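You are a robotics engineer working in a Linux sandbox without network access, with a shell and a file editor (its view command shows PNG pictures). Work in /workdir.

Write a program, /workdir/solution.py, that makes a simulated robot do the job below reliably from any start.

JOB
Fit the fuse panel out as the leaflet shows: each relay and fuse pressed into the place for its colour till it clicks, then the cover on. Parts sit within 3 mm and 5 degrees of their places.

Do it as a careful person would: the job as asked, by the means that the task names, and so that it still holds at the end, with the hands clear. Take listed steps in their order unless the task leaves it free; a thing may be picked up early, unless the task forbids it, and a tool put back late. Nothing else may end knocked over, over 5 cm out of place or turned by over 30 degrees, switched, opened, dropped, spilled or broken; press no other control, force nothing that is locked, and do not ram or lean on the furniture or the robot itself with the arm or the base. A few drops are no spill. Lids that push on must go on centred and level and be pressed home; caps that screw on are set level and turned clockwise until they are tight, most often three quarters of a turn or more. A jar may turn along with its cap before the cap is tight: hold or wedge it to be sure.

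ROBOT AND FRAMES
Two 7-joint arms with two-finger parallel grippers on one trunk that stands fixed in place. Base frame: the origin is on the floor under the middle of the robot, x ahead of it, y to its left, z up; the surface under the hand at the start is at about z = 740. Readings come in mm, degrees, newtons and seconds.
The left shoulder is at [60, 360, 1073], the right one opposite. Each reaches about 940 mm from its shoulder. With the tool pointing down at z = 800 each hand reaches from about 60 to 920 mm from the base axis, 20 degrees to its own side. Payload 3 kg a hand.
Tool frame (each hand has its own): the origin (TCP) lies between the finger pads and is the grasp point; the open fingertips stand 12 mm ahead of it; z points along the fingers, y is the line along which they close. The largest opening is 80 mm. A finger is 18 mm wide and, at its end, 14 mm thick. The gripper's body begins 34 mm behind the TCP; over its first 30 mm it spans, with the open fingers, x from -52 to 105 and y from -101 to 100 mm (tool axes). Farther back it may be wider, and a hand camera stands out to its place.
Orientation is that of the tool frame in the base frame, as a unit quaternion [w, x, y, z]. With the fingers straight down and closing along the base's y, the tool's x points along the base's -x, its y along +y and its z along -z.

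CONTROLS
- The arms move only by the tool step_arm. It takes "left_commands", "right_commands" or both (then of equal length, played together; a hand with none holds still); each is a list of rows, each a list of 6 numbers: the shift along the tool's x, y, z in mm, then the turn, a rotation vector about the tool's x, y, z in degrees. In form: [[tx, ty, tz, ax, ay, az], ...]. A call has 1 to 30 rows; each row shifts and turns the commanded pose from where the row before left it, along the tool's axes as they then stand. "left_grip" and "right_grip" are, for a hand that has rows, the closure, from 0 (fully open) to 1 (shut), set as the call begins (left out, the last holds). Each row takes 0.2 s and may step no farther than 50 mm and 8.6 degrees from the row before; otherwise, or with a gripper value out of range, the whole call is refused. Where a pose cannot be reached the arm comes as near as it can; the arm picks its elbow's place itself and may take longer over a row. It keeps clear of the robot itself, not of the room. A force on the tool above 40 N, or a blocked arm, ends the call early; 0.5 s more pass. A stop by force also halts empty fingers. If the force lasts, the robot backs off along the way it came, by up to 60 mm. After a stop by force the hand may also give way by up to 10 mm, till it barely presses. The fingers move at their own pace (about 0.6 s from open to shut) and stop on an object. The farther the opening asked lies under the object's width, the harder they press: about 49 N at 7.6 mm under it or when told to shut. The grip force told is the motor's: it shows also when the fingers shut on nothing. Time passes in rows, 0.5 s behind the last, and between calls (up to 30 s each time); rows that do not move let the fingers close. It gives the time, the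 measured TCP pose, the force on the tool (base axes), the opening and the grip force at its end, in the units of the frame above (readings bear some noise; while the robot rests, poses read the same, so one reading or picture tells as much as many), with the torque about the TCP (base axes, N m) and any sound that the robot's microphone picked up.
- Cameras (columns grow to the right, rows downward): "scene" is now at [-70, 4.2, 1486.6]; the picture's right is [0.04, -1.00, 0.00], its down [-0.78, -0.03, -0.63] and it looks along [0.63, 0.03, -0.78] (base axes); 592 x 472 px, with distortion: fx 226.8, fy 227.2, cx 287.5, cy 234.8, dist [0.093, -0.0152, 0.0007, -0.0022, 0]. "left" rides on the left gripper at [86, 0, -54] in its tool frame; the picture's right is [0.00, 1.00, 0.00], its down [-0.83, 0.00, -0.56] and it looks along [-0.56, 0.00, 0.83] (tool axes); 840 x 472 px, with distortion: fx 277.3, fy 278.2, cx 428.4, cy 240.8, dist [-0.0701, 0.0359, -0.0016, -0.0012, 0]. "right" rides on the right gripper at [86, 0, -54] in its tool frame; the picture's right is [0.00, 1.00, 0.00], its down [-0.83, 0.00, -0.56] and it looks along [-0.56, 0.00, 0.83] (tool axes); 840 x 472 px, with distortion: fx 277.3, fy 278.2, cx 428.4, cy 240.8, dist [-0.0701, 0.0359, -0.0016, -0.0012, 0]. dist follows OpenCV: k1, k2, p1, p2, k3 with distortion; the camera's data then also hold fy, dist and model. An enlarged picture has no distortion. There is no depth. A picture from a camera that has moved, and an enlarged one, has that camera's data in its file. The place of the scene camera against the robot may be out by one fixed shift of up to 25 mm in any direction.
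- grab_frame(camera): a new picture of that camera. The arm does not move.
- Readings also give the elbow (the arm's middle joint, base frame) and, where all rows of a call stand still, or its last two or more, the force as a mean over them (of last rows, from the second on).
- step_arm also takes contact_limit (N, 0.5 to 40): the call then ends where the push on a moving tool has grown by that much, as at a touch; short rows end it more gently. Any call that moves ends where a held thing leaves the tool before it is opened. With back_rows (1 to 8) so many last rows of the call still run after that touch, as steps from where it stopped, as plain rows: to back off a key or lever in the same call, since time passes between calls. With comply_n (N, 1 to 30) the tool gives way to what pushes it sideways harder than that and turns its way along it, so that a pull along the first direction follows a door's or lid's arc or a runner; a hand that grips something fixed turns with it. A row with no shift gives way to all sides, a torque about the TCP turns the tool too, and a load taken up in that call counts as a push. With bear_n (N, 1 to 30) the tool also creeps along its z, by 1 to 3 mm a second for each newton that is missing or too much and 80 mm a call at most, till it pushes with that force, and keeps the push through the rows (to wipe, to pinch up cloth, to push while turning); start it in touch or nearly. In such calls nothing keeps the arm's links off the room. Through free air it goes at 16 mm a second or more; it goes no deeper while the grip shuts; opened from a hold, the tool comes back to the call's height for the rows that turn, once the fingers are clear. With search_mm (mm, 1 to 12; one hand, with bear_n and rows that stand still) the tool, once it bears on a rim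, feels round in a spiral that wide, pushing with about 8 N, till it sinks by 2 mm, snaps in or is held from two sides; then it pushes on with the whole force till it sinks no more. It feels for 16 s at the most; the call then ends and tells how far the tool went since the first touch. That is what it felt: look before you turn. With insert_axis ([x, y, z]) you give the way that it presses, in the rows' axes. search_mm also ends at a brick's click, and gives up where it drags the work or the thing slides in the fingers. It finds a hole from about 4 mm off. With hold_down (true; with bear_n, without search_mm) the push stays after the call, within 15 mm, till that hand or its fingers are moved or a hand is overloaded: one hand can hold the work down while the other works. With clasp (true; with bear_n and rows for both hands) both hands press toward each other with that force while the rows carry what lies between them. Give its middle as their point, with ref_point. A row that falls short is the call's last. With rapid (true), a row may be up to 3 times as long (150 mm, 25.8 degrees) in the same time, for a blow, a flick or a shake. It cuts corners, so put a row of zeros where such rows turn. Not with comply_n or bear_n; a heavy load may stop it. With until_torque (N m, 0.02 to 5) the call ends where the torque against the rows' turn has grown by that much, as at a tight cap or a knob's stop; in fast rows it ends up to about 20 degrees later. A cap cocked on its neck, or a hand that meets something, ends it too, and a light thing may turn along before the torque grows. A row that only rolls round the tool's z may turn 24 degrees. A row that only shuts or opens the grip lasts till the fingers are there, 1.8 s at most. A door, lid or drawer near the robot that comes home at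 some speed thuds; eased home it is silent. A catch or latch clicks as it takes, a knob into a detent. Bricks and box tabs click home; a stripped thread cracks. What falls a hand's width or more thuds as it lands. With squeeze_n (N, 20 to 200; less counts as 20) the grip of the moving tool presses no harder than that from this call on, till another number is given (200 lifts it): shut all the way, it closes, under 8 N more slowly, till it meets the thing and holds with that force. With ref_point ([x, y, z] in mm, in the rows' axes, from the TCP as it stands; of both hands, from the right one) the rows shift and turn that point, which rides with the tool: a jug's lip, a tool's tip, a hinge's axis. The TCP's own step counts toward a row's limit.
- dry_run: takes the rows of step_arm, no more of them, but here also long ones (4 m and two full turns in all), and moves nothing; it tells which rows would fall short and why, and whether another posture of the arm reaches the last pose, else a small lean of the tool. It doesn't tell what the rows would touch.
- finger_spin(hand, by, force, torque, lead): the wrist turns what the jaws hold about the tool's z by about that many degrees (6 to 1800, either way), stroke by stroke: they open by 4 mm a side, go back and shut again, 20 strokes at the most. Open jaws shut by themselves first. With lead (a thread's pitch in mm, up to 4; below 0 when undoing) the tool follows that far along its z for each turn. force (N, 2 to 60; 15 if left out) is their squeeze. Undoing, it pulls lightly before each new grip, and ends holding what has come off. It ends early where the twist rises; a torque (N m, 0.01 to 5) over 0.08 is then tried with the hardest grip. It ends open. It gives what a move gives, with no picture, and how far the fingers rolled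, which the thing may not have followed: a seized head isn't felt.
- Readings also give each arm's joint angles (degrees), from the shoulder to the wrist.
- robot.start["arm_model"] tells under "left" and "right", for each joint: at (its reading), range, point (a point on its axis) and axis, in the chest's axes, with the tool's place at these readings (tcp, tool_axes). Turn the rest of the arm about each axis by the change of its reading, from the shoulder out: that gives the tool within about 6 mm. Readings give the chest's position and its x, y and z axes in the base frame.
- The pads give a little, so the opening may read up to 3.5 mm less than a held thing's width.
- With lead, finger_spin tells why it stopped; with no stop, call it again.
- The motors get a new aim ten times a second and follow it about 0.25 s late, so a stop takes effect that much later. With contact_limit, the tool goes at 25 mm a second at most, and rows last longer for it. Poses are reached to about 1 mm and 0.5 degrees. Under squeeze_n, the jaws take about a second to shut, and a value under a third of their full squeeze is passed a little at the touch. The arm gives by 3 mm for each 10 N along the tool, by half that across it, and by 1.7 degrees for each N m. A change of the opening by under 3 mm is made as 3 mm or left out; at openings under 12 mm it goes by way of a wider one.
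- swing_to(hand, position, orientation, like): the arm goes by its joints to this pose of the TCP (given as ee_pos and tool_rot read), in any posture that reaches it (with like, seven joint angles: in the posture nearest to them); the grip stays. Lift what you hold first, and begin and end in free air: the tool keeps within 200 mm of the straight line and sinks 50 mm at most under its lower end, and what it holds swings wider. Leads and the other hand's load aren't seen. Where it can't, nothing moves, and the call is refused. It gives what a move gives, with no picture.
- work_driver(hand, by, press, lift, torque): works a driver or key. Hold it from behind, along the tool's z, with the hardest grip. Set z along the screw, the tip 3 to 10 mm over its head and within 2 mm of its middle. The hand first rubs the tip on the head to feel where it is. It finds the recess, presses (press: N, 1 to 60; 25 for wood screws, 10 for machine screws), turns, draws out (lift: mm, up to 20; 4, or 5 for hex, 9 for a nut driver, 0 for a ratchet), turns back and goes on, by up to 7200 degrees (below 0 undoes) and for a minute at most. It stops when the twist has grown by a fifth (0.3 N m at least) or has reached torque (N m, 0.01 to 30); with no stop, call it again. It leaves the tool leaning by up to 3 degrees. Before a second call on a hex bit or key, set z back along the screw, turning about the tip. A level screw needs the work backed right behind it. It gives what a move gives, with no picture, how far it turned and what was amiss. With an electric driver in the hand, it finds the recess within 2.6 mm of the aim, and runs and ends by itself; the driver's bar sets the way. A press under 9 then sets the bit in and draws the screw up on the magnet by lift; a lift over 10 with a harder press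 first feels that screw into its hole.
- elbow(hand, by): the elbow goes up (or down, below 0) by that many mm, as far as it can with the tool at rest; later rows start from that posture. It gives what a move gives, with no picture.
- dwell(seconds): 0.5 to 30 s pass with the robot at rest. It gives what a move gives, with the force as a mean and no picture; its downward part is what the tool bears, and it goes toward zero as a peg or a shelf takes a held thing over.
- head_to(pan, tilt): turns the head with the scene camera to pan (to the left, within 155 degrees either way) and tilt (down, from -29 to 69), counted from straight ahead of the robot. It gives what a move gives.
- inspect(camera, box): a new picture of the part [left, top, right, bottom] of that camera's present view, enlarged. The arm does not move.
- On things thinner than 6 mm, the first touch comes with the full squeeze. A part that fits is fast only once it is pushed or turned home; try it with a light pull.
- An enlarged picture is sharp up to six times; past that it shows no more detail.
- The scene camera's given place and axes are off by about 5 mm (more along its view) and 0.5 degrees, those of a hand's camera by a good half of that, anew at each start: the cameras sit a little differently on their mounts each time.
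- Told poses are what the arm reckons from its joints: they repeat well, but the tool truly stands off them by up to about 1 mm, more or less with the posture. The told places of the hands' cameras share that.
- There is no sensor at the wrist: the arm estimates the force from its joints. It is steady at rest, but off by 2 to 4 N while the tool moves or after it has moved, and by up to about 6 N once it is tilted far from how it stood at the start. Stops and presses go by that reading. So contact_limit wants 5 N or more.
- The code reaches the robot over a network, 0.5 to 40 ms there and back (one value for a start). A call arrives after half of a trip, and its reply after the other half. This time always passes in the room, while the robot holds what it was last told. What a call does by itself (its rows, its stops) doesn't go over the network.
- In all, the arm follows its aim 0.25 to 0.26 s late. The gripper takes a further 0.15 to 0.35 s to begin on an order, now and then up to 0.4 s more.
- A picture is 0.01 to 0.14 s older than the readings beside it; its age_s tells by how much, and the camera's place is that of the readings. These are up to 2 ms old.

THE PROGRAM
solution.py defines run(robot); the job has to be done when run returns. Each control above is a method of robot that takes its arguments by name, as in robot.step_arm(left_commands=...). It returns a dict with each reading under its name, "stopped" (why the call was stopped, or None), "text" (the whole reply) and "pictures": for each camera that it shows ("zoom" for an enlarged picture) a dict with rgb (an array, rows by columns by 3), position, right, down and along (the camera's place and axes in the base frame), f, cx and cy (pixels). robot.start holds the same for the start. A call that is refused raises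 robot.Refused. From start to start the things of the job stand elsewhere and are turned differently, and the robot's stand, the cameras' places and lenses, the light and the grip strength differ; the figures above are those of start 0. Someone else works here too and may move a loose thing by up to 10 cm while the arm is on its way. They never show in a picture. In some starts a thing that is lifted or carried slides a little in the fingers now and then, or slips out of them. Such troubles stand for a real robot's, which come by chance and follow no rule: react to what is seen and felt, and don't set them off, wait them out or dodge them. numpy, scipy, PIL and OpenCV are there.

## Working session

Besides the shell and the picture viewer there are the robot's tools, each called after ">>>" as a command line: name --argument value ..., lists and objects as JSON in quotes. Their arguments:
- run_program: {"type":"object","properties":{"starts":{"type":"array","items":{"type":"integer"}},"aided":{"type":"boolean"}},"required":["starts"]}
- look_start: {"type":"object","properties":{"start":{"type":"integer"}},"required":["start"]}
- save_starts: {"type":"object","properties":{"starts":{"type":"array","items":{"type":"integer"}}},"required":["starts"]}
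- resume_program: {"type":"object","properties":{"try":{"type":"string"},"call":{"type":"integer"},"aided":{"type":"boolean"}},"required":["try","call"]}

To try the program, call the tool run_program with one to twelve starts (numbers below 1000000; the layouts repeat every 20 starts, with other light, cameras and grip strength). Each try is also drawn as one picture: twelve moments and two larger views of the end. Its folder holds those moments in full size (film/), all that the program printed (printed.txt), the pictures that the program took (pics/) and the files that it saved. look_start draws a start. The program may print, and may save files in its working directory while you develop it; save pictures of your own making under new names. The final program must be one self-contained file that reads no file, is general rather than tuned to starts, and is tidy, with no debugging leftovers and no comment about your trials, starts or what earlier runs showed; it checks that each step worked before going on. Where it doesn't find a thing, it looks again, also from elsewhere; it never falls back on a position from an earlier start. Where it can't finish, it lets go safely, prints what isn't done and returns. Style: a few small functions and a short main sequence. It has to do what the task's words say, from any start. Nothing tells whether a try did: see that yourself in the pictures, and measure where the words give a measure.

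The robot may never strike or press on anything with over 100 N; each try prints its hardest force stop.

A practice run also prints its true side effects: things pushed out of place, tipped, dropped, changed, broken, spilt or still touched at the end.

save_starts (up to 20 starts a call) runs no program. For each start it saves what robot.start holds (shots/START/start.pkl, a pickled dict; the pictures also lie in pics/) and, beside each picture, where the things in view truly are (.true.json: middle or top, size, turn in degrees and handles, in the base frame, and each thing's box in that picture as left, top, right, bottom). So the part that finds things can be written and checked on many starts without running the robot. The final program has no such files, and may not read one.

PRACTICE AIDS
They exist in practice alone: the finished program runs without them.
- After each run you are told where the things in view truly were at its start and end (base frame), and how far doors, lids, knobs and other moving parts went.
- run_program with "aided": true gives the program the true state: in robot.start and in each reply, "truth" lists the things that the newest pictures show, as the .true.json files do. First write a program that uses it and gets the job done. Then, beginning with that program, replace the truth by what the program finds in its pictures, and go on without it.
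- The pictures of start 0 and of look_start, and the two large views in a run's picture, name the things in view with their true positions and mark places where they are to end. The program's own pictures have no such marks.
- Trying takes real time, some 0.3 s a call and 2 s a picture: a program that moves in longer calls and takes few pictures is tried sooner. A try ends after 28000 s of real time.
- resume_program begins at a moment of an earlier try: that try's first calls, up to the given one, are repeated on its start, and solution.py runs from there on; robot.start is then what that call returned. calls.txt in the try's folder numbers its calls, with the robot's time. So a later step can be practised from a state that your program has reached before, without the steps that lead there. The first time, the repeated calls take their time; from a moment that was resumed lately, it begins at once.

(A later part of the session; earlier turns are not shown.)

```bash
cd /workdir; cat src/d_arm.py src/e_plan.py
```

```text
# ---------------------------------------------------------------- the arms

class Trouble(Exception):
    """A step did not work; looking again and trying anew may help."""


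Wrist = namedtuple('Wrist', 'stretch bend roll')


class Arm:
    """One arm with its gripper and camera. Both arms share the latest readings."""

    UPPER_ARM, FOREARM, FOREARM_OFFSET, WRIST, FLANGE = 327, 393, 12, 88, 207
    STRETCH, ROLL_RANGE = 708, (-203, 113)
    PARK_JOINTS = [-16, -30, -2, 158, -1, 52, -17]

    def __init__(self, robot, readings, name):
        self.robot, self.readings, self.name = robot, readings, name
        self.side = 1 if name == 'left' else -1
        self.shoulder = np.add(readings['chest position'], readings['arm_model'][name]['point'][0])
        self.park = shift(400, 470 * self.side, 1010) @ DOWN
        self.aim, self.camera = self.pose, CAMERA
        self.other = None
        self.haven = None  # where the hand may set down what it holds
        self.tried = []  # where it has gripped or let go for the step in hand

    @property
    def pose(self):
        rotation = Rotation.from_quat(np.roll(self.readings[self.name + '_tool_rot'], -1))
        return shift(self.readings[self.name + '_ee_pos']) @ turn(rotation.as_rotvec(degrees=True))

    @property
    def gap(self):
        return self.readings[self.name + '_finger_gap']

    @property
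    def force(self):
        return np.array(self.readings[self.name + '_wrist_force'])

    @property
    def clicked(self):
        return 'snap' in self.readings['text'] or 'click' in self.readings['text']

    def wrist(self, pose):
        """For a tool pose with the elbow up: the wrist's distance from the shoulder, and its last two joints' angles."""
        x, z = pose[:3, 0], pose[:3, 2]
        flange = place_of(pose) - self.FLANGE * z - self.shoulder
        outward = flange - (flange @ z) * z
        outward /= norm(outward)
        roll = self.side * np.degrees(np.arctan2(np.cross(outward, x) @ z, -outward @ x))
        wrist = flange - self.WRIST * outward
        stretch = norm(wrist)
        cosine = (self.FOREARM ** 2 + stretch ** 2 - self.UPPER_ARM ** 2) / (2 * self.FOREARM * stretch)
        forearm_dip = np.arccos(min(cosine, 1)) - np.arcsin(wrist[2] / stretch)
        tool_dip = np.arctan2(-z[2], z[:2] @ wrist[:2] / norm(wrist[:2]))
        return Wrist(stretch, np.degrees(tool_dip - forearm_dip) - self.FOREARM_OFFSET, wrapped(roll + 45) - 45)

    def reaches(self, pose, least_bend=-20):
        stretch, bend, roll = self.wrist(pose)
        return (260 < stretch < self.STRETCH and bend > least_bend and self.ROLL_RANGE[0] < roll < self.ROLL_RANGE[1]
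                and self.side * pose[1, 3] > -220)

    def has_tried(self, pose):
        """How often the hand has been at about this pose for the step in hand."""
        return sum(distance(pose, tried) < 8 and angle(pose, tried) < 10 for tried in self.tried)

    def between(self, start, goal, step):
        """Poses along a straight line, rolling the way round that the last joint allows."""
        axis = np.cross(start[:3, 2], goal[:3, 2])
        lean = axis / (norm(axis) + 1e-9) * np.degrees(np.arctan2(norm(axis), start[:3, 2] @ goal[:3, 2]))
        twist = rotation_of(inv(turn(lean) @ start) @ goal)[2]
        twist += 360 * round((self.side * (self.wrist(start).roll - self.wrist(goal).roll) - twist) / 360)
        count = int(max(distance(start, goal) / step, np.hypot(norm(lean), twist) / min(step / 5, 8))) + 1
        whole = np.r_[place_of(goal) - place_of(start), lean]
        return [nudge(start, whole * share) @ turn(twist * share * Z) for share in np.arange(1, count + 1) / count]

    def play(self, poses, step=45, opening=None, **options):
        """Moves through the poses in straight lines. Returns why the move was stopped, or None."""
        path = [self.aim]
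        for pose in poses:
            path += self.between(path[-1], pose, step)
        steps = [inv(a) @ b for a, b in zip(path, path[1:])]
        rows = [np.r_[place_of(each), rotation_of(each)].round(4).tolist() for each in steps]
        if opening is not None:
            options[self.name + '_grip'] = float(1 - opening / 80)
        for first in range(0, len(rows), 30):
            self.readings.update(self.robot.step_arm(**{self.name + '_commands': rows[first:first + 30]}, **options))
            if self.readings['stopped']:
                self.aim = self.pose
                return self.readings['stopped']
        self.aim = path[-1]
        return None

    def move(self, *poses, **options):
        """A move through free air, which has to arrive."""
        for route in (poses, poses[-1:], poses[-1:]):
            if self.play(route, **options):
                raise Trouble(f"the {self.name} arm was stopped: {self.readings['stopped']}")
            if distance(self.pose, self.aim) < 1.6 and angle(self.pose, self.aim) < 1:
                return
            self.aim = self.pose
        if distance(self.pose, poses[-1]) > 4 or angle(self.pose, poses[-1]) > 3:
            raise Trouble(f'the {self.name} arm fell short of its aim')

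    def grip(self, opening):
        self.play([self.aim], opening=opening)

    @property
    def parked(self):
        return distance(self.pose, self.park) < 5 and angle(self.pose, self.park) < 5

    def rest(self):
        """Parks the hand at its own side, and brings the elbow back up if it has wandered."""
        if not self.parked:
            self.move(self.park)
        if max(abs(self.readings[self.name + '_joint angles'][joint]) for joint in (2, 4)) > 25:
            self.readings.update(self.robot.swing_to(hand=self.name, position=place_of(self.park).tolist(),
                                                     orientation=[0, 0, 1, 0], like=self.PARK_JOINTS))

    def picture(self, target, radius):
        """An enlarged picture of what lies within a radius of a point."""
        local = apply(inv(self.pose @ self.camera), target)
        half = np.clip(LENS_F * radius / local[2], 40, 230) * PICTURE_SIZE / PICTURE_SIZE[1]
        middle = np.clip(LENS_CENTRE + LENS_F * local[:2] / local[2], half, PICTURE_SIZE - half)
        window = np.r_[middle - half, middle + half].astype(int).tolist()
        return self.robot.inspect(camera=self.name, box=window)['pictures']['zoom']

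    def view(self, target, radius, screens=()):
        return View(self.picture(target, radius), self.pose @ self.camera, [fingers(self.pose, self.gap), *screens])

    def own_view(self, target, radius):
        """A view in the tool frame, of a point given in it."""
        return View(self.picture(apply(self.pose, target), radius), self.camera, [fingers(np.eye(4), self.gap + 1)])

    def viewpoint(self, target, height, back):
        """The tool pose that puts the camera at a height over the target, as far back from it as need be."""
        for setback in range(back, back + 400, 20):
            tool = DOWN @ turn((22 - np.degrees(np.arctan2(setback, height))) * Y)
            tool = shift(target + height * Z - setback * X - apply(tool, place_of(CAMERA))) @ tool
            if self.wrist(tool).stretch < self.STRETCH - 30:
                break
        return tool

    def view_from(self, target, height, radius, back=0, screens=()):
        self.move(self.viewpoint(target, height, back), opening=80)
        return self.view(target, radius, screens)

    def calibrate(self):
        """Finds where the camera sits on its mount, from its view of the fingers."""
        for opening in (30, 42, 22, 36):
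            self.grip(opening)
            camera = calibrated_camera(self.picture(place_of(self.pose), 26), self.gap)
            if camera is not None:
                self.camera = camera
                return


# ---------------------------------------------------------------- choosing grasps

FINGERTIP = 12.5
Grasp = namedtuple('Grasp', 'cost purpose arm pose width opening', defaults=[80])

# In a part's frame, the tool pose that holds it by its head, in line with its pins.
HEAD_GRIP = shift(-FINGERTIP * Z)


def side_grip(kind):
    """In a part's frame, the tool pose that holds it across its width and leaves its head free."""
    return shift(0, 10 if kind is FUSE else 8.5, 7.5) @ frame(Z, -Y)


def pinches(pose, extent, top, depths, skews=(0,)):
    """Tool poses that close along a level axis of a thing from above: (cost, axis, pose, width) for each.

    extent is the thing's bounding box, depths tell how far under the top the fingertips may go, and skews
    by how many degrees the fingers may be turned off the axis.
    """
    for axis, skew in itertools.product(np.flatnonzero(np.abs(pose[2, :3]) < 0.55), skews):
        closing = apply(turn(skew * Z), pose[:3, axis])
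        down = closing[2] * closing - Z
        down /= norm(down)
        spread = (apply(pose, corners(extent)) - place_of(pose)) @ closing
        middle = place_of(pose) + spread.mean() * closing
        for side, lean, depth, aside in itertools.product((1, -1), range(-44, 45, 11), depths, (0, -6, 6)):
            upright = shift(middle + (top - middle[2]) / down[2] * down) @ frame(np.cross(side * closing, down), down)
            overhang = FINGERTIP * np.cos(np.radians(lean)) + 9.5 * abs(np.sin(np.radians(lean)))
            cost = abs(lean) / 5 + abs(aside) / 2 + (depths[0] - depth) + (skew != 0) * (20 + abs(aside))
            yield cost, axis, upright @ shift(aside, 0, depth - overhang) @ turn(lean * Y), np.ptp(spread)


def strain(arm, pose):
    """A cost for stretching far, straightening the wrist or reaching across."""
    stretch, bend, _ = arm.wrist(pose)
    return max(stretch - 670, 0) / 6 + max(6 - bend, 0) / 3 + max(-arm.side * pose[1, 3], 0) / 40


def best_grasp(grasps, obstacles, table, suits=lambda grasp: True):
    """The grasp that costs least once reach and room are counted in, with the opening that suits it; or None."""
    best = None
    for grasp in sorted(grasps, key=lambda grasp: grasp.cost):
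        cost, _, arm, pose, width, _ = grasp
        if best and cost >= best.cost:
            break
        if pose[2, 2] > -0.65 or not arm.reaches(pose) or lowest(hand(pose, width)) < table + 0.5:
            continue
        room, opening = max((min(clearance(hand(pose, width + 2 * play), obstacles), play - 1), width + 2 * play)
                            for play in (6, 4, 2.5))
        cost += strain(arm, pose) + 1.5 * (5 - room) ** 2 + 8 * arm.has_tried(pose)
        if room > -0.5 and (not best or cost < best.cost) and suits(grasp):
            best = grasp._replace(cost=cost, opening=opening)
    return best


def direct_grasps(fitters, part):
    """Grasps by which one of the fitters can press the part in, or its other arm can pass the part to it."""
    for arm in fitters:
        for way_round in (0, 180):
            yield Grasp(0, 'press', arm, part.pose @ turn(way_round * Z) @ HEAD_GRIP, part.kind.size[1])
        for cost, offset in ((0, 0 * Y), (3, 2 * Y), (6, -3 * Z)):
            yield Grasp(cost, 'pass', arm.other, part.pose @ shift(offset) @ side_grip(part.kind), part.kind.size[0])


def moving_grasps(arms, part):
    """Grasps that serve only to lay the part down elsewhere."""
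    kind = part.kind
    extent = box(kind.size) + np.outer([0, 1], (kind.tip - kind.size[2] / 2) * Z)
    height = kind.size[np.argmax(np.abs(part.pose[2, :3]))]
    depths = min(height - 2, 17) * np.array([1, 0.7])
    for cost, axis, tool, width in pinches(part.pose, extent, part.pose[2, 3] + height / 2, depths, (0, -22, 22, 45)):
        yield from (Grasp(10 + cost + 8 * (axis == 2), 'move', arm, tool, width) for arm in arms)


def choose_grasp(arms, fitters, part, scene, at_hand=None):
    """The best grasp on a loose part, or None. The arm that is already at hand is favoured."""
    def suits(grasp):
        return grasp.purpose != 'move' or laid_flat(grasp, part) is not None

    surroundings = Body(shift(place_of(part.pose)), [box((330, 330, 600))])
    obstacles = [body for body in scene.obstacles(but=part) if clearance(surroundings, [body]) < 0]
    grasps = [grasp._replace(cost=grasp.cost + 6 * (grasp.arm is not at_hand))
              for grasp in (*direct_grasps(fitters, part), *moving_grasps(arms, part))]
    return best_grasp(grasps, obstacles, scene.table, suits)


def laid_flat(grasp, part):
    """The tool pose that lays a grasped part on a floor through the origin, as flat as the hand allows; or None."""
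    held = inv(grasp.pose) @ part.pose
    face = FLAT if held[2, 1] < 0 else FLAT @ turn(180 * Z)
    for lean in (0, 15, -15, 30, -30):
        tool = face @ inv(nudge(held, np.r_[0, 0, 0, lean * Y]))
        part_low, hand_low = lowest(Body(tool @ held, part.kind.shape.boxes)), lowest(hand(tool, grasp.width + 8))
        if hand_low > part_low - 2.5:
            return shift((1.5 - min(part_low, hand_low)) * Z) @ tool
    return None


def free_spots(arm, scene, obstacles):
    """Clear places on the bench before the panel, the handiest first."""
    spots = [np.array([x, y, scene.table]) for x in scene.panel[0, 3] - np.arange(115, 300, 30)
             for y in range(-420, 421, 30)]
    spots.sort(key=lambda spot: norm(spot[:2] - (scene.panel[0, 3] - 115, 60 * arm.side)))
    return (spot for spot in spots if clearance(Body(shift(spot), [box((90, 90, 200))]), obstacles) > 0)


def laying_place(grasp, fitters, part, scene):
    """Where to let go of a grasped part so that it can be passed on: the tool's pose, and the part as it will lie."""
    arm, tool, obstacles = grasp.arm, laid_flat(grasp, part), scene.obstacles(but=part)
    for spot, yaw in itertools.product(free_spots(arm, scene, obstacles), (180, 150, 210, 120, 240, 90, 270, 60, 300, 0)):
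        place = shift(spot) @ turn(yaw * Z)
        lying = part._replace(pose=place @ shift(part.kind.size[1] / 2 * Z) @ FLAT)
        pose = place @ tool
        if (arm.reaches(pose, least_bend=6) and not arm.has_tried(pose)
                and clearance(hand(pose, grasp.width + 12), obstacles) > 6
                and best_grasp(direct_grasps(fitters, lying), obstacles, scene.table)):
            return pose, lying
    raise Trouble('there is no room to lay a part down')


def cover_grasps(arms, scene, seat):
    """Grasps on the cover's handle by which it can be brought to this seat."""
    for cost, axis, tool, width in pinches(scene.cover, HANDLE, scene.cover[2, 3] + HANDLE[1, 2], (15.5,)):
        last = seat @ inv(scene.cover) @ tool
        for arm in arms:
            if arm.reaches(last) and clearance(hand(last, width), [Body(scene.leaflet, LEAFLET.boxes)]) > 5:
                twist = abs(arm.wrist(last).roll - arm.wrist(tool).roll)
                yield Grasp(cost + 6 * (axis == 0) + strain(arm, last) + twist / 90, 'cover', arm, tool, width + 1)


def choose_cover_grasp(arms, scene):
    """The best grasp on the cover, and the cover's seat for the way round that suits it."""
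    obstacles = [*scene.obstacles(but=scene.cover), Body(scene.cover, [LID])]
    seats = [scene.cover_seat @ turn(yaw * Z) for yaw in (0, 180)]
    options = [(best_grasp(cover_grasps(arms, scene, seat), obstacles, scene.table), seat) for seat in seats]
    if not any(grasp for grasp, _ in options):
        raise Trouble('no grasp fits the cover')
    return min(options, key=lambda option: option[0].cost if option[0] else np.inf)
```

```bash
cd /workdir; cat src/f_job.py; cat src/z_dev.txt src/z_fault.txt
```

```text
# ---------------------------------------------------------------- looking round

def locate_panel(arms):
    """Finds the panel from afar and then measures it from close by."""
    for x, y in ((650, 50), (650, -50), (500, 250), (500, -250), (800, 200), (800, -200)):
        arm = arms[y < 0]
        panel = find_panel(arm.view_from(np.array([x, y, 740]), 400, 210), 740)
        if panel is not None:
            view = arm.view_from(place_of(panel), 210, 75)
            panel = best_of([fit([view], PANEL, around(panel, 3), [5, 5, 8, 0, 0, 2], [5, 3, 2, 1, 1, 0.7])], 0.6)
        arm.rest()
        if panel is not None:
            return panel
    raise Trouble('the panel was not found')


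def survey(arms, scene, attempt=0):
    """Looks over the whole bench, from other places at each attempt, and notes where things are."""
    views, (back, aside) = [], ((0, 0), (120, -70), (50, 60), (180, -120))[attempt % 4]
    seated = [body_of(part) for part in scene.seated.values()]
    for arm in arms:
        for ahead in (-180, 130):
            target = np.array([scene.panel[0, 3] + ahead, scene.panel[1, 3] + arm.side * (260 + aside), scene.table])
            views.append(arm.view_from(target, 400, 205, back if ahead > 0 else back // 3, seated))
        arm.rest()
    leaflet = find_leaflet(views, scene.table)
    scene.leaflet = scene.leaflet if leaflet is None else leaflet
    if scene.leaflet is None:
        raise Trouble('the leaflet was not found')
    for view in views:
        view.screens.append(Body(scene.leaflet, LEAFLET.boxes))
    scene.slots = scene.slots or read_slots(arms, scene, attempt)
    scene.strips = find_strips(views, scene.table)
    scene.cover = find_cover(views, scene)
    scene.loose = find_parts(views, scene)


def read_slots(arms, scene, attempt):
    drawing = apply(scene.leaflet, DRAWING_MIDDLE)
    arm = arms[int(drawing[1] < 0)]
    slots = read_leaflet(arm.view_from(drawing, 230 + 25 * (attempt % 4), 65, back=200), scene.leaflet)
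    arm.rest()
    if slots is None:
        raise Trouble('the leaflet could not be read')
    return slots


# ---------------------------------------------------------------- handling the parts

CARRYING = 28  # mm a row, with a thing in the hand


def route(scene, start, goal=None):
    """The poses on a low way over the bench: up, back from the leaflet, across, forward and down."""
    def way_out(pose):
        raised = shift(max(scene.table + 75 - lowest(hand(pose, 40)), scene.table + 108 - pose[2, 3], 0) * Z) @ pose
        return [raised, shift(min(scene.panel[0, 3] - pose[0, 3], 0) * X) @ raised]

    poses = [start] + way_out(start) + ([] if goal is None else way_out(goal)[::-1] + [goal])
    return [pose for before, pose in zip(poses, poses[1:]) if not np.allclose(before, pose)] or poses[-1:]


def travel(arm, scene, goal, **options):
    arm.move(*route(scene, arm.aim, goal), **options)


def withdraw(arm, scene):
    arm.move(*route(scene, arm.aim), arm.park)
    arm.rest()


def look_closely(arm, scene, part):
    """Measures a loose part from where the hand hovers, and from one side too unless it lies flat."""
    views = [arm.view(place_of(part.pose), 42)]
    pose = fit_lying(views[0], part, scene.floor_at(place_of(part.pose)))
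    if pose is None:
        aside = arm.aim[:3, 1] * (-1 if arm.aim[0, 1] > 0 else 1)
        arm.move(shift(60 * aside + 20 * Z) @ arm.aim)
        views.append(arm.view(place_of(part.pose), 42))
        pose = fit_anyhow(views, part)
    if pose is None:
        raise Trouble(f'the {part.colour} {part.kind.name} is not where it was')
    seen = face_up(part._replace(pose=pose))
    seen = seen._replace(colour=true_colour(views[0], seen))
    scene.loose = [other for other in scene.loose if other is not part] + [seen]
    return seen


def approach(arms, fitters, scene, part):
    """Hovers over a loose part and measures it with the arm that is to take it. Returns the part and the grasp."""
    looked = None
    for _ in range(4):
        grasp = choose_grasp(arms, fitters, part, scene, looked)
        if grasp is None and looked:
            break
        arm = grasp.arm if grasp else arms[int(part.pose[1, 3] < 0)]
        hover = grasp.pose @ shift(-75 * Z) if grasp else arm.viewpoint(place_of(part.pose), 180, 80)
        if not arm.other.parked:
            withdraw(arm.other, scene)
        opening = grasp.opening if grasp else 80
        if distance(arm.aim, hover) > 90 or angle(arm.aim, hover) > 15:
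            travel(arm, scene, hover, opening=opening)
        elif distance(arm.aim, hover) > 10:
            arm.move(hover, opening=opening)
        if arm is looked:
            return part, grasp
        part, looked = look_closely(arm, scene, part), arm
    raise Trouble(f'no grasp fits the {part.colour} {part.kind.name}')


def take(grasp):
    """Goes down to a grasp, closes the fingers and checks that they hold the right width."""
    arm = grasp.arm
    arm.tried.append(grasp.pose)
    arm.move(grasp.pose @ shift(-22 * Z), opening=grasp.opening, step=20)
    if arm.play([grasp.pose], step=5, contact_limit=12) and distance(arm.pose, grasp.pose) > 2.5:
        raise Trouble('the fingers met something on the way down')
    arm.grip(0)
    if not (6 if grasp.purpose == 'move' else grasp.width - 3.6) < arm.gap < grasp.width + 1.5:
        raise Trouble(f'the fingers closed on {arm.gap} mm instead of {grasp.width:.0f} mm')
    arm.haven = grasp.pose


def release(arm, play=12):
    """Opens the fingers and draws them back."""
    arm.grip(min(arm.gap + 1 + play, 80))
    arm.haven = None
    arm.move(arm.aim @ shift(-50 * Z))


def lay_down(arm, pose, scene):
    arm.tried.append(pose)
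    travel(arm, scene, shift(15 * Z) @ pose, step=CARRYING)
    arm.play([pose], step=4, contact_limit=8)
    release(arm)


def pick_up(arms, fitters, scene, colour):
    """Takes up a part of this colour; one that lies badly is first laid somewhere better. Returns it with its grasp."""
    for _ in range(5):
        alike = [part for part in scene.loose if lookalikes(part.colour) == lookalikes(colour)]
        if not alike:
            break
        part, grasp = approach(arms, fitters, scene, next((part for part in alike if part.colour == colour), alike[0]))
        if part.colour != colour:
            continue
        pose, lying = laying_place(grasp, fitters, part, scene) if grasp.purpose == 'move' else (None, None)
        take(grasp)
        scene.loose = [other for other in scene.loose if other is not part]
        grasp.arm.move(shift(30 * Z) @ grasp.arm.aim, step=15)
        if lying is None:
            return part, grasp
        lay_down(grasp.arm, pose, scene)
        scene.loose.insert(0, lying)
    raise Trouble(f'no {colour} part could be taken up')


def held_pose(views, shape, expected):
    held = fit_held(views, shape, expected)
    if held is None:
        raise Trouble('what was taken up is not in the fingers as it should be')
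    return held


def hand_over(giver, held, kind, scene):
    """Passes the held part to the other hand, which takes it by its head."""
    taker, way_round = giver.other, turn(90 * (1 - giver.side) * Z)
    meeting = shift(max(scene.panel[0, 3] - 150, 470), 0, scene.table + 100) @ turn(45 * giver.side * X) @ DOWN
    travel(giver, scene, meeting @ way_round @ inv(held), step=CARRYING)
    held = held_pose([giver.own_view(place_of(held), 28)], kind.shape, held)
    opening = kind.size[1] + (13 if kind is FUSE else 9)
    poses = [giver.pose @ held @ way_round @ HEAD_GRIP @ shift(-short * Z) for short in (0, 1.5, 3, 4.5)]
    pose = next((pose for pose in poses if clearance(hand(pose, opening), [hand(giver.pose, giver.gap)]) > 1), None)
    if pose is None:
        raise Trouble(f'the {kind.name} has slid too far to be passed on')
    taker.move(pose @ shift(-70 * Z), opening=opening)
    take(Grasp(0, 'press', taker, pose, kind.size[1], opening))
    spot = next(free_spots(taker, scene, scene.obstacles()), place_of(giver.haven))
    taker.haven = shift(spot + kind.tip * Z) @ DOWN @ HEAD_GRIP
    release(giver, 14)
    giver.rest()


# ---------------------------------------------------------------- pressing things home

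STIFFNESS, SIDE_PUSH = 2.3, 10
EFFORTS = [(push, way) for push in (28, 35, 37, 46) for way in (0 * X, X, -X, Y, -Y) for _ in range(2)]


def line_up(arm, goal, height):
    """Brings the tool down to a height over the goal in small steps, each making up for the last one's miss."""
    for above in (height + 5, height + 2.5, height):
        arm.play([arm.aim @ inv(arm.pose) @ shift(above * Z) @ goal])


def press_home(arm, foot, seat, mouth):
    """Pushes the held thing down until it clicks, and tells whether it did.

    Its foot, a point in the tool frame, is steered toward the seat, and wiggled once it sinks no more. Where it
    bears hard while still more than mouth over the seat, it has missed the opening.
    """
    rest, stage, heights = arm.force, 1, []
    while stage < len(EFFORTS) and len(heights) < 80:
        effort, wiggle = EFFORTS[stage]
        force, miss = arm.force - rest, seat - apply(arm.pose, foot)
        lag, push = place_of(arm.aim) - place_of(arm.pose), max(force[2], 0)
        heights.append(-miss[2])
        stage += push > effort - 7 and np.ptp(heights[-3:]) < 0.3
        print('   p', (-miss).round(2), force.round(1), lag.round(1), stage, file=_LOG)
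        if heights[-1] < -2.5 or (push > 20 and heights[-1] > mouth):
            return False
        sink, load = np.clip((effort - norm(arm.force)) / STIFFNESS, -1, 2.5), min(push / 12, 1)
        wanted = np.clip((miss + wiggle) * push / 2, -SIDE_PUSH, SIDE_PUSH)
        skew = (lag + force / STIFFNESS) / (abs(lag[2]) + 3)
        aside = (1 - load) * miss + load * ((wanted + force) / STIFFNESS + skew * sink)
        arm.play([shift(*aside[:2], -sink) @ arm.aim])
        if arm.clicked:
            print('   CLICK', (apply(arm.pose, foot) - seat).round(2), (arm.force - rest).round(1), len(heights), file=_LOG)
            return True
    return False


def ease_off(arm):
    """Takes the load off the arm, so that the hand stays put when its fingers open."""
    arm.play([arm.pose])


def sight_panel(arm, views, load, scene):
    """The panel's pose as views in the tool frame show it, past the body that the hand holds."""
    for view in views:
        view.screens += [load, *(Body(inv(arm.pose) @ part.pose, part.kind.shape.boxes) for part in scene.seated.values())]
    guesses = [inv(arm.pose) @ guess for guess in around(scene.panel, 2)]
    found = best_of([fit(views, PANEL, guesses, [3, 3, 3, 0.3, 0.3, 0.7], [4, 3, 2, 1, 0.7, 0.5])], 0.4)
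    return scene.panel if found is None else arm.pose @ found


def insert(arm, slot, scene):
    """Sights the held part onto its socket and presses it in."""
    kind, held = slot.kind, inv(HEAD_GRIP)
    pins = kind.tip - kind.size[2] / 2
    for attempt in range(3):
        hover = shift((pins + SOCKET_DEPTH + 5) * Z) @ scene.seat(slot).pose @ inv(held)
        if attempt == 0:
            travel(arm, scene, hover, step=CARRYING)
        else:
            arm.move(hover, step=8)
        views = [arm.own_view(place_of(held), 25), arm.own_view(apply(held, 8 * Z), 45)]
        held = held_pose(views[:1], kind.end_on, held)
        seat = sight_panel(arm, views, Body(held, kind.shape.boxes), scene) @ inv(scene.panel) @ scene.seat(slot).pose
        goal, foot = seat @ inv(held), kind.size[2] / 2 * Z
        print('   held', place_of(held), rotation_of(held), 'seat', place_of(seat) - place_of(scene.seat(slot).pose), file=_LOG)
        if clearance(hand(goal, kind.size[1]), scene.obstacles()) < 0:
            raise Trouble(f'the {kind.name} has slid too far to be pressed in')
        line_up(arm, goal, pins + 0.5)
        if press_home(arm, apply(held, foot), apply(seat, foot), SOCKET_DEPTH + 2.5):
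            return
    raise Trouble(f'the {slot.colour} {kind.name} did not click home')


def fit_part(arms, number, scene):
    slot = scene.slots[number]
    fitters = [arm for arm in arms if arm.reaches(scene.seat(slot).pose @ HEAD_GRIP)]
    part, grasp = pick_up(arms, fitters, scene, slot.colour)
    arm = grasp.arm
    if grasp.purpose == 'pass':
        hand_over(arm, inv(grasp.pose) @ part.pose, slot.kind, scene)
        arm = arm.other
    insert(arm, slot, scene)
    scene.seated[number] = scene.seat(slot)
    arm.tried, arm.other.tried = [], []
    ease_off(arm)
    release(arm, 5)
    withdraw(arm, scene)


# ---------------------------------------------------------------- the cover

def take_cover(arms, scene):
    """Takes the cover by its handle. Returns the arm, the cover's pose in its tool frame, and the cover's seat."""
    grasp, seat = choose_cover_grasp(arms, scene)
    arm = grasp.arm
    travel(arm, scene, grasp.pose @ shift(-90 * Z), opening=60)
    view = arm.view(place_of(scene.cover), 110)
    cover = best_of([fit([view], COVER, around(scene.cover, 4), [4, 4, 0.5, 0, 0, 3], [5, 3, 2, 1.5, 1, 1])], 0.35)
    if cover is None:
        raise Trouble('the cover is not where it was')
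    take(grasp._replace(pose=cover @ inv(scene.cover) @ grasp.pose))
    scene.cover = None
    return arm, inv(arm.pose) @ cover, seat


def set_cover(arm, held, seat, scene):
    """Sights the held cover onto the panel and presses it down over the lip; tells whether it reached the ledge."""
    views = [arm.own_view(place_of(held), radius) for radius in (110, 35)]
    held = held_pose(views, HELD_COVER, held)
    goal = sight_panel(arm, views, Body(held, [HANDLE]), scene) @ inv(scene.panel) @ seat @ inv(held)
    arm.move(shift(16 * Z) @ goal, step=8)
    line_up(arm, goal, 6)
    arm.play([arm.aim], bear_n=25, search_mm=4)
    arm.aim = arm.pose
    arm.play([shift(-10 * Z) @ arm.aim], step=4)
    ease_off(arm)
    print('   cover', place_of(held), place_of(arm.pose) - place_of(goal), file=_LOG)
    return arm.pose[2, 3] < goal[2, 3] + 1.2


def put_cover_on(arms, scene):
    arm, held, seat = take_cover(arms, scene)
    hover = shift(40 * Z) @ seat @ inv(held)
    arm.move(shift((hover[2, 3] + 8 - arm.aim[2, 3]) * Z) @ arm.aim, step=12)
    travel(arm, scene, hover, step=CARRYING)
    for _ in range(3):
        if set_cover(arm, held, seat, scene):
            release(arm)
            withdraw(arm, scene)
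            return
        arm.move(shift(30 * Z) @ arm.aim, hover, step=8)
    raise Trouble('the cover did not go down onto its ledge')


def cover_on_panel(arms, scene):
    """The pose of the cover as it lies on the panel."""
    arm = arms[int(scene.panel[1, 3] < 0)]
    view = arm.view_from(place_of(scene.panel), 240, 95)
    arm.rest()
    guesses = [guess for step, lift in ((2, 0), (8, 4)) for guess in around(shift(lift * Z) @ scene.cover_seat, step)]
    fits = [fit([view], COVER, [guess], [4, 4, 1.5, 2, 2, 3], [4, 3, 2, 1, 1]) for guess in guesses]
    cover = best_of([found for found in fits if found.pose[2, 3] > scene.cover_seat[2, 3] - 2.5], 0.4)
    if cover is None:
        raise Trouble('the cover was not found')
    print('   check', place_of(cover) - place_of(scene.cover_seat), angle(cover, scene.cover_seat), file=_LOG)
    return cover


def fit_cover(arms, scene):
    """Puts the cover on, anew if need be, till it is seen to sit square on the panel."""
    for _ in range(3):
        if scene.cover is not None:
            put_cover_on(arms, scene)
        scene.cover = cover_on_panel(arms, scene)
        if distance(scene.cover, scene.cover_seat) < 4 and angle(scene.cover, scene.cover_seat) < 2.5:
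            return
    raise Trouble('the cover does not sit square')


# ---------------------------------------------------------------- the job

SETBACKS = 16


def get_ready(robot):
    readings = dict(robot.start)
    arms = [Arm(robot, readings, name) for name in ('left', 'right')]
    arms[0].other, arms[1].other = arms[::-1]
    return arms


def work(arms, scene, attempt):
    """Does what is left of the job."""
    for arm in arms:
        if arm.camera is CAMERA:
            arm.rest()
            arm.calibrate()
    if scene.panel is None:
        scene.panel = locate_panel(arms)
    survey(arms, scene, attempt)
    for number, slot in enumerate(scene.slots):
        if number not in scene.seated:
            fit_part(arms, number, scene)
    fit_cover(arms, scene)


def let_go(arms, scene):
    """Frees both hands and parks them. What a hand still holds is set down first."""
    for arm in sorted(arms, key=lambda arm: arm.haven is not None):
        arm.aim = arm.pose
        with suppress(Trouble, arm.robot.Refused):
            if arm.haven is not None and arm.gap > 3:
                lay_down(arm, arm.haven, scene)
            elif not arm.parked:
                release(arm)
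        with suppress(Trouble, arm.robot.Refused):
            withdraw(arm, scene)


def run(robot):
    arms, scene = get_ready(robot), Scene()
    for attempt in range(SETBACKS):
        try:
            work(arms, scene, attempt)
            return
        except (Trouble, robot.Refused) as trouble:
            print(f'Setback: {trouble}.')
        finally:
            let_go(arms, scene)
    left = [f'{slot.colour} {slot.kind.name}' for slot in scene.open_slots()] if scene.slots else ['all parts']
    print('Not fitted: ' + ', '.join([*left, 'the cover']) + '.')cat: src/z_dev.txt: No such file or directory
cat: src/z_fault.txt: No such file or directory
```

```bash
cd /workdir; cat z_dev.txt; echo ------; cat z_fault.txt; echo -----; cat ev.py; echo ----; cat S.py; echo ---; cat t_cv.py; ls runs | tail -12; cat ed.py; cat ctx.py; cat show.py
```

```text
# ================= DEV ONLY
import pickle as _pk, traceback as _tb, time as _time
np.set_printoptions(precision=2, suppress=True, linewidth=200)
_LOG = open('log.txt', 'w')
def _log(*a): print(*a, file=_LOG); _LOG.flush()
_print = print
def print(*a, **k):
    _print(*a, **k)
    if 'file' not in k: _print('##', *a, file=_LOG)
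class _Robot:
    def __init__(s, r): s._r, s.n, s.start, s.Refused, s.last, s.pics = r, 0, r.start, r.Refused, r.start, {}
    def __getattr__(s, name):
        def call(**k):
            r = getattr(s._r, name)(**k); s.n += 1
            h = 'left' if 'left_commands' in k or k.get('hand') == 'left' or k.get('camera') == 'left' else 'right'
            opts = {a: (len(b) if a.endswith('commands') else round(b, 2) if isinstance(b, float) else b) for a, b in k.items() if a not in ('like', 'orientation')}
            if h + '_ee_pos' in r:
                s.last = r
                ex = [l for l in r['text'].split('\n') if l and not l.startswith(('left', 'right', 'chest', 'head', 'clock', 'truth'))]
                _log(s.n, 't%.0f' % r['clock'], name[:5], *[f'{a.replace("_commands","")}={b}' for a, b in opts.items()], '->', r[h + '_ee_pos'], 'F', r[h + '_wrist_force'], 'gap', r[h + '_finger_gap'], 'q', np.round(r[h + '_joint angles']).astype(int).tolist(), r['stopped'] or '', ex or '')
            else:
                _log(s.n, name, opts, r['text'][:300] if name == 'dry_run' else '')
            return r
        return call
_VIEWS = []
def _wrap(name, show):
    f = globals()[name]
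    def g(*a, **k):
        t = _time.process_time(); r = f(*a, **k); _log('   >', name, show(r, *a), '%.1fs' % (_time.process_time() - t)); return r
    globals()[name] = g
_wrap('best_of', lambda r, fits, least: ' '.join('%.2f/%d' % (f.score, f.evidence) for f in fits) + ' ' + str(None if r is None else place_of(r)))
_wrap('choose_grasp', lambda r, *a: r and '%s %s cost %.1f w %.1f op %.1f %s lean %.0f' % (r.purpose, r.arm.name, r.cost, r.width, r.opening, place_of(r.pose), np.degrees(np.arccos(min(1, -r.pose[2, 2])))))
_wrap('find_parts', lambda r, *a: ' '.join('%s%s' % (p.colour, place_of(p.pose).round()) for p in r))
_wrap('calibrated_camera', lambda r, *a: None if r is None else (place_of(r), rotation_of(inv(CAMERA) @ r)))
_picture = Arm.picture
def _pic(self, target, radius):
    p = _picture(self, target, radius)
    _VIEWS.append(dict(n=self.robot.n, hand=self.name, tool=self.pose, camera=self.camera, gap=self.gap, f=p['f'], cx=p['cx'], cy=p['cy'], target=target))
    return p
Arm.picture = _pic
_run = run
def run(robot):
    try: _run(_Robot(robot))
    except Exception: print(_tb.format_exc())
    _pk.dump(_VIEWS, open('views.pkl', 'wb'))
------


# ================= DEV ONLY: lets go of things in transit, to test the recovery
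import sys as _sys
_travel, _F = travel, dict(rng=None, n=0, cover=0)
def travel(arm, scene, goal, **options):
    if _F['rng'] is None: _F['rng'] = np.random.default_rng(int(arm.robot.start['pictures']['scene']['rgb'].sum()) + _SEED)
    who, rng = _sys._getframe(1).f_code.co_name, _F['rng']
    p = _P.get(who, 0)
    if who == 'put_cover_on' and _F['cover'] >= 2: p = 0
    if arm.haven is not None and (_F['n'] < _MAXF or who == 'put_cover_on') and rng.random() < p:
        _F['n'] += 1; _F['cover'] += who == 'put_cover_on'
        path = [arm.aim]
        for pose in route(scene, arm.aim, goal): path += arm.between(path[-1], pose, options.get('step', 45))
        k = int(rng.integers(1, len(path)))
        steps = [inv(a) @ b for a, b in zip(path, path[1:])]
        cut = max(k - 2, 0)
        if cut: arm.play(path[1:cut + 1], step=60)
        arm.play(path[cut + 1:k + 2], step=60, opening=70)
        arm.haven = None
        raise Trouble(f'INJECTED drop in {who} at {place_of(path[k]).round()}')
    return _travel(arm, scene, goal, **options)
_SEED, _MAXF, _P = 1, 6, dict(hand_over=0.15, insert=0.4, lay_down=0.2, put_cover_on=0.8)
-----
import sys,re,glob
# events of runs: python ev.py 025 [context]
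def short(l):
    l=re.sub(r"q \[[^]]*\]","",l); l=re.sub(r"; the commanded pose[^'\"\[]*","",l); l=re.sub(r"['\"]stopped in row.*","",l); l=re.sub(r"stopped in row (\d+) \((\w+) hand\):",r"STOP\1",l)
    l=l.replace('the force on the tool','force').replace('stops so far: ','n').replace('the hardest at ','').replace('step_ ','')
    return re.sub(r'\s+',' ',l)[:210]
if __name__=='__main__':
  for run in sys.argv[1].split(','):
    for f in sorted(glob.glob(f'/workdir/runs/{run}*/log.txt')):
        print('==',f.split('/')[-2]); L=open(f).read().split('\n')
        for i,l in enumerate(L):
            if l.startswith('##'): print(l[:100])
            elif 'stopped in row' in l and 'as was asked' not in l and 'it sank' not in l: print(short(l))
            elif 'thud' in l: print('THUD',short(l))
----
import glob,pickle,time
for f in sorted(glob.glob('/workdir/src/*.py')): exec(compile(open(f).read(),f,'exec'))
from dev import data,montage,load
CAL=pickle.load(open('/workdir/cal.pkl','rb'))
def toolT(t):
    M=np.eye(4); M[:3,:3]=t[1]; M[:3,3]=t[0]; return M
def dview(d,s):
    x=CAL[s,d['hand']]; M=toolT(d['tool'])
    return View(d,M@nudge(CAMERA,x[:6]),[hand(M,d['gap'])._replace(boxes=hand(M,d['gap']).boxes[:6])])
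def draw(view,shape,pose,im=None,col=(255,0,255),r=1):
    im=view.rgb.astype(np.uint8).copy() if im is None else im
    for u in view.project(find_edges(view,shape,pose,1)[0]): cv2.circle(im,(int(round(u[0])),int(round(u[1]))),r,col,-1)
    return im
def runviews(run):
    """(meta, picture) for each picture of a dev run."""
    V=pickle.load(open(f'/workdir/runs/{run}/views.pkl','rb'))
    F=sorted(glob.glob(f'/workdir/runs/{run}/pics/*_zoom.png'),key=lambda f:int(f.split('/')[-1].split('_')[0]))[-len(V):]
    return {v['n']:(v,load(f[:-4])) for v,f in zip(V,F)}
def big(view,shape,pose,reach=1,k=3,crop=None):
    im=cv2.resize(view.rgb,None,fx=k,fy=k,interpolation=cv2.INTER_CUBIC).clip(0,255).astype(np.uint8)
    p,n,o,c=find_edges(view,shape,pose,reach); u=view.project(p)
    for a,b,cc in zip(u,u+n*o[:,None],c):
        cv2.circle(im,tuple(((a+.5)*k).astype(int)),2,(255,0,255),-1)
        if cc>4: cv2.circle(im,tuple(((b+.5)*k).astype(int)),1,(255,255,0),-1)
    lo=((u.min(0)-12)*k).clip(0).astype(int); hi=((u.max(0)+12)*k).astype(int)
    return im[lo[1]:hi[1],lo[0]:hi[0]]
---
from S import *
import sys,re
np.set_printoptions(precision=1,suppress=True,linewidth=200)
_b=best_of; LAST=[]
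def best_of(fits,l):
    fits=list(fits); LAST.append(sorted([round(float(f.score),2) for f in fits])[::-1][:3]); return _b(fits,l)
for run,P in (('028_start0',(575,-50)),('028_start16',(575,-50)),('028_start4',(625,0)),('028_start1',(575,0))):
    R=runviews(run); ks=[k for k in sorted(R) if R[k][0]['tool'][2,3]>1000 and abs(R[k][0]['target'][2]-740)<1.5 and R[k][0]['gap']>79][1:]
    sc=Scene(); sc.panel=shift(*P,776)
    G=[ks[i:i+4] for i in range(0,len(ks),4)]
    for g in G[:2]+G[-5:]:
        V=[View(R[k][1],R[k][0]['tool']@R[k][0]['camera'],[fingers(R[k][0]['tool'],80)]) for k in g]
        t=time.time(); LAST.clear(); c=find_cover(V,sc)
        print(run,g[0],[len(handles(v,788)) for v in V],LAST,None if c is None else (apply(c,-19.5*Z),round(heading(c[:,0])),c[:3,2]*57),'%.1fs'%(time.time()-t))
026_start16
026_start17
026_start18
026_start19
027_start13
027_start15
027_start19
027_start8
028_start0
028_start1
028_start16
028_start4
def sub(f,a,b):
    f='/workdir/src/'+f if '/' not in f else f
    s=open(f).read(); assert s.count(a)==1,(f,a,s.count(a)); open(f,'w').write(s.replace(a,b))
import sys,glob,re
from ev import short
# python ctx.py run pattern before after [which]
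f=glob.glob(f'/workdir/runs/{sys.argv[1]}/log.txt')[0]; L=open(f).read().split('\n')
I=[i for i,l in enumerate(L) if re.search(sys.argv[2],l)]
if len(sys.argv)>5: I=[I[int(k)] for k in sys.argv[5].split(',')]
for i in I:
    for l in L[max(0,i-int(sys.argv[3])):i+int(sys.argv[4])+1]:
        q=re.search(r"q \[[^]]*\]",l)
        print(re.sub(r"\['n\d.*","",short(l))[:170], q.group(0) if q and 'Q' in sys.argv[2] else '')
    print('--')
import sys,glob
from dev import *
run=glob.glob('/workdir/runs/'+sys.argv[1]+'*')[0]; ns=list(map(int,sys.argv[3:]))
V=pickle.load(open(run+'/views.pkl','rb'))
F=sorted(glob.glob(run+'/pics/*_zoom.png'),key=lambda f:int(f.split('/')[-1].split('_')[0]))[-len(V):]
M={v['n']:f for v,f in zip(V,F)}
w=int(sys.argv[2])
montage([cv2.imread(M[n])[:,:,::-1] for n in ns],min(len(ns),1280//w),w,names=ns)
```

```bash
cd /workdir; python ev.py 028 | grep -v INJECTED | cut -c1-200 | head -70; cat t_plan.py
```

```text
== 028_start0
THUD 457 t647 left=3 left_grip=0.12 -> [469.5, 12.0, 841.2] F [0.2, 0.2, 1.7] gap 69.4 ['heard: thud']
## Setback: the cover was not found.
## Setback: the cover was not found.
## Setback: the cover was not found.
## Setback: the cover is not where it was.
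## Setback: the cover was not found.
## Setback: the cover was not found.
## Setback: the cover was not found.
## Setback: the cover was not found.
## Setback: the cover was not found.
## Not fitted: the cover.
== 028_start1
## Setback: the fingers closed on 0.0 mm instead of 28 mm.
THUD 241 t351 right=3 right_grip=0.12 -> [469.1, -11.2, 862.0] F [-0.9, 3.5, 0.2] gap 69.7 ['heard: thud']
THUD 291 t439 right=3 right_grip=0.12 -> [438.1, -7.6, 846.5] F [2.4, -0.9, 0.8] gap 69.7 ['heard: thud']
466 t748 left=1 -> [554.4, 84.6, 828.5] F [0.6, -0.6, 1.4] gap 8.2 STOP1 force passed its limit at 58 N (the readings are from after the stop)['n1, 58 N', 
## Setback: the left arm was stopped: stopped in row 1 (left hand): the force on the tool passed its
505 t815 right=1 -> [552.9, 88.7, 825.2] F [0.7, 0.1, 1.5] gap 8.2 STOP1 force passed its limit at 63 N (the readings are from after the stop)['heard: snap', 'n2, 63 N', 
## Setback: the right arm was stopped: stopped in row 1 (right hand): the force on the tool passed i
540 t881 right=1 -> [554.6, 88.6, 826.3] F [-0.5, 0.8, 4.1] gap 7.8 STOP1 force passed its limit at 42 N (the readings are from after the stop)['n3, 63 N', 
## Setback: the right arm was stopped: stopped in row 1 (right hand): the force on the tool passed i
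578 t950 left=12 -> [551.7, 86.9, 825.3] F [0.6, 0.2, 1.0] gap 8.2 STOP12 force passed its limit at 45 N (the readings are from after the stop)['n4, 63 N', 
## Setback: the left arm was stopped: stopped in row 12 (left hand): the force on the tool passed it
614 t1019 left=1 -> [554.4, 84.8, 825.4] F [0.1, 0.3, 2.7] gap 8.2 STOP1 force passed its limit at 42 N (the readings are from after the stop)['n5, 63 N', 
## Setback: the left arm was stopped: stopped in row 1 (left hand): the force on the tool passed its
655 t1086 right=1 -> [554.3, 88.8, 826.0] F [-0.5, 0.0, 3.9] gap 8.2 STOP1 force passed its limit at 43 N (the readings are from after the stop)['n6, 63 N', 
## Setback: the right arm was stopped: stopped in row 1 (right hand): the force on the tool passed i
700 t1173 left=1 -> [555.1, 86.3, 825.1] F [-2.0, 2.2, 6.3] gap 8.2 STOP1 force passed its limit at 45 N (the readings are from after the stop)['n7, 63 N', 
## Setback: the left arm was stopped: stopped in row 1 (left hand): the force on the tool passed its
746 t1258 left=1 -> [555.1, 86.0, 824.3] F [0.6, 1.6, 4.2] gap 8.2 STOP1 force passed its limit at 42 N (the readings are from after the stop)['n8, 63 N', 
## Setback: the left arm was stopped: stopped in row 1 (left hand): the force on the tool passed its
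793 t1343 right=1 -> [555.3, 88.7, 826.9] F [-0.8, 0.9, 5.5] gap 8.2 STOP1 force passed its limit at 42 N (the readings are from after the stop)['n9, 63 N', 
## Setback: the right arm was stopped: stopped in row 1 (right hand): the force on the tool passed i
## Not fitted: green fuse, red fuse, yellow fuse, blue fuse, yellow fuse, orange fuse, green fuse, t
== 028_start16
## Setback: the fingers closed on 0.0 mm instead of 28 mm.
THUD 127 t184 left=3 left_grip=0.12 -> [478.1, 31.5, 847.5] F [0.0, -1.9, -0.1] gap 69.7 ['heard: thud']
THUD 268 t410 right=3 right_grip=0.12 -> [462.5, -33.0, 856.5] F [1.6, -0.5, -0.9] gap 69.7 ['heard: thud']
## Setback: the cover was not found.
## Setback: the cover was not found.
## Setback: the cover was not found.
## Setback: the cover was not found.
## Setback: the cover was not found.
## Setback: the cover was not found.
## Setback: the cover was not found.
## Setback: the cover was not found.
## Not fitted: the cover.
== 028_start4
from t_parts import *
st=pickle.load(open('shots/0/start.pkl','rb'))
arms=[Arm(None,st,n) for n in ('left','right')]; arms[0].other,arms[1].other=arms[1],arms[0]
if __name__=='__main__':
  for s in map(int,sys.argv[1:]):
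    sc=cached(s); out=[]; t0=time.time()
    for n,slot in enumerate(sc.slots):
        c=[p for p in sc.loose if p.colour==slot.colour] or [p for p in sc.loose if lookalikes(p.colour)==lookalikes(slot.colour)]
        if not c: out.append('MISSING'); continue
        p=c[0]; fitters=[a for a in arms if a.reaches(sc.seat(slot).pose@HEAD_GRIP)]
        try:
            g=choose_grasp(arms,fitters,p,sc)
            if not g: raise Trouble
            d=g.purpose!='move'
            if not d: laying_place(g,fitters,p,sc)
            room=clearance(hand(g.pose,g.opening),sc.obstacles(but=p))
            out.append(g.arm.name[0]+('' if d else '*%d/%d'%(g.width,np.degrees(np.arccos(-g.pose[2,2]))))+('(%.1f)'%room if room<3 else '')+('!' if not fitters else ''))
        except Trouble as e: out.append('FAIL%s%s'%(slot.colour,place_of(p.pose).round()))
        sc.loose=[q for q in sc.loose if q is not p]; sc.seated[n]=sc.seat(slot)
    g,seat=choose_cover_grasp(arms,sc)
    print(s,' '.join(out),'cover',g.arm.name[0],round(g.width),round(np.degrees(np.arccos(-g.pose[2,2]))),'%.0fs'%(time.time()-t0))
```

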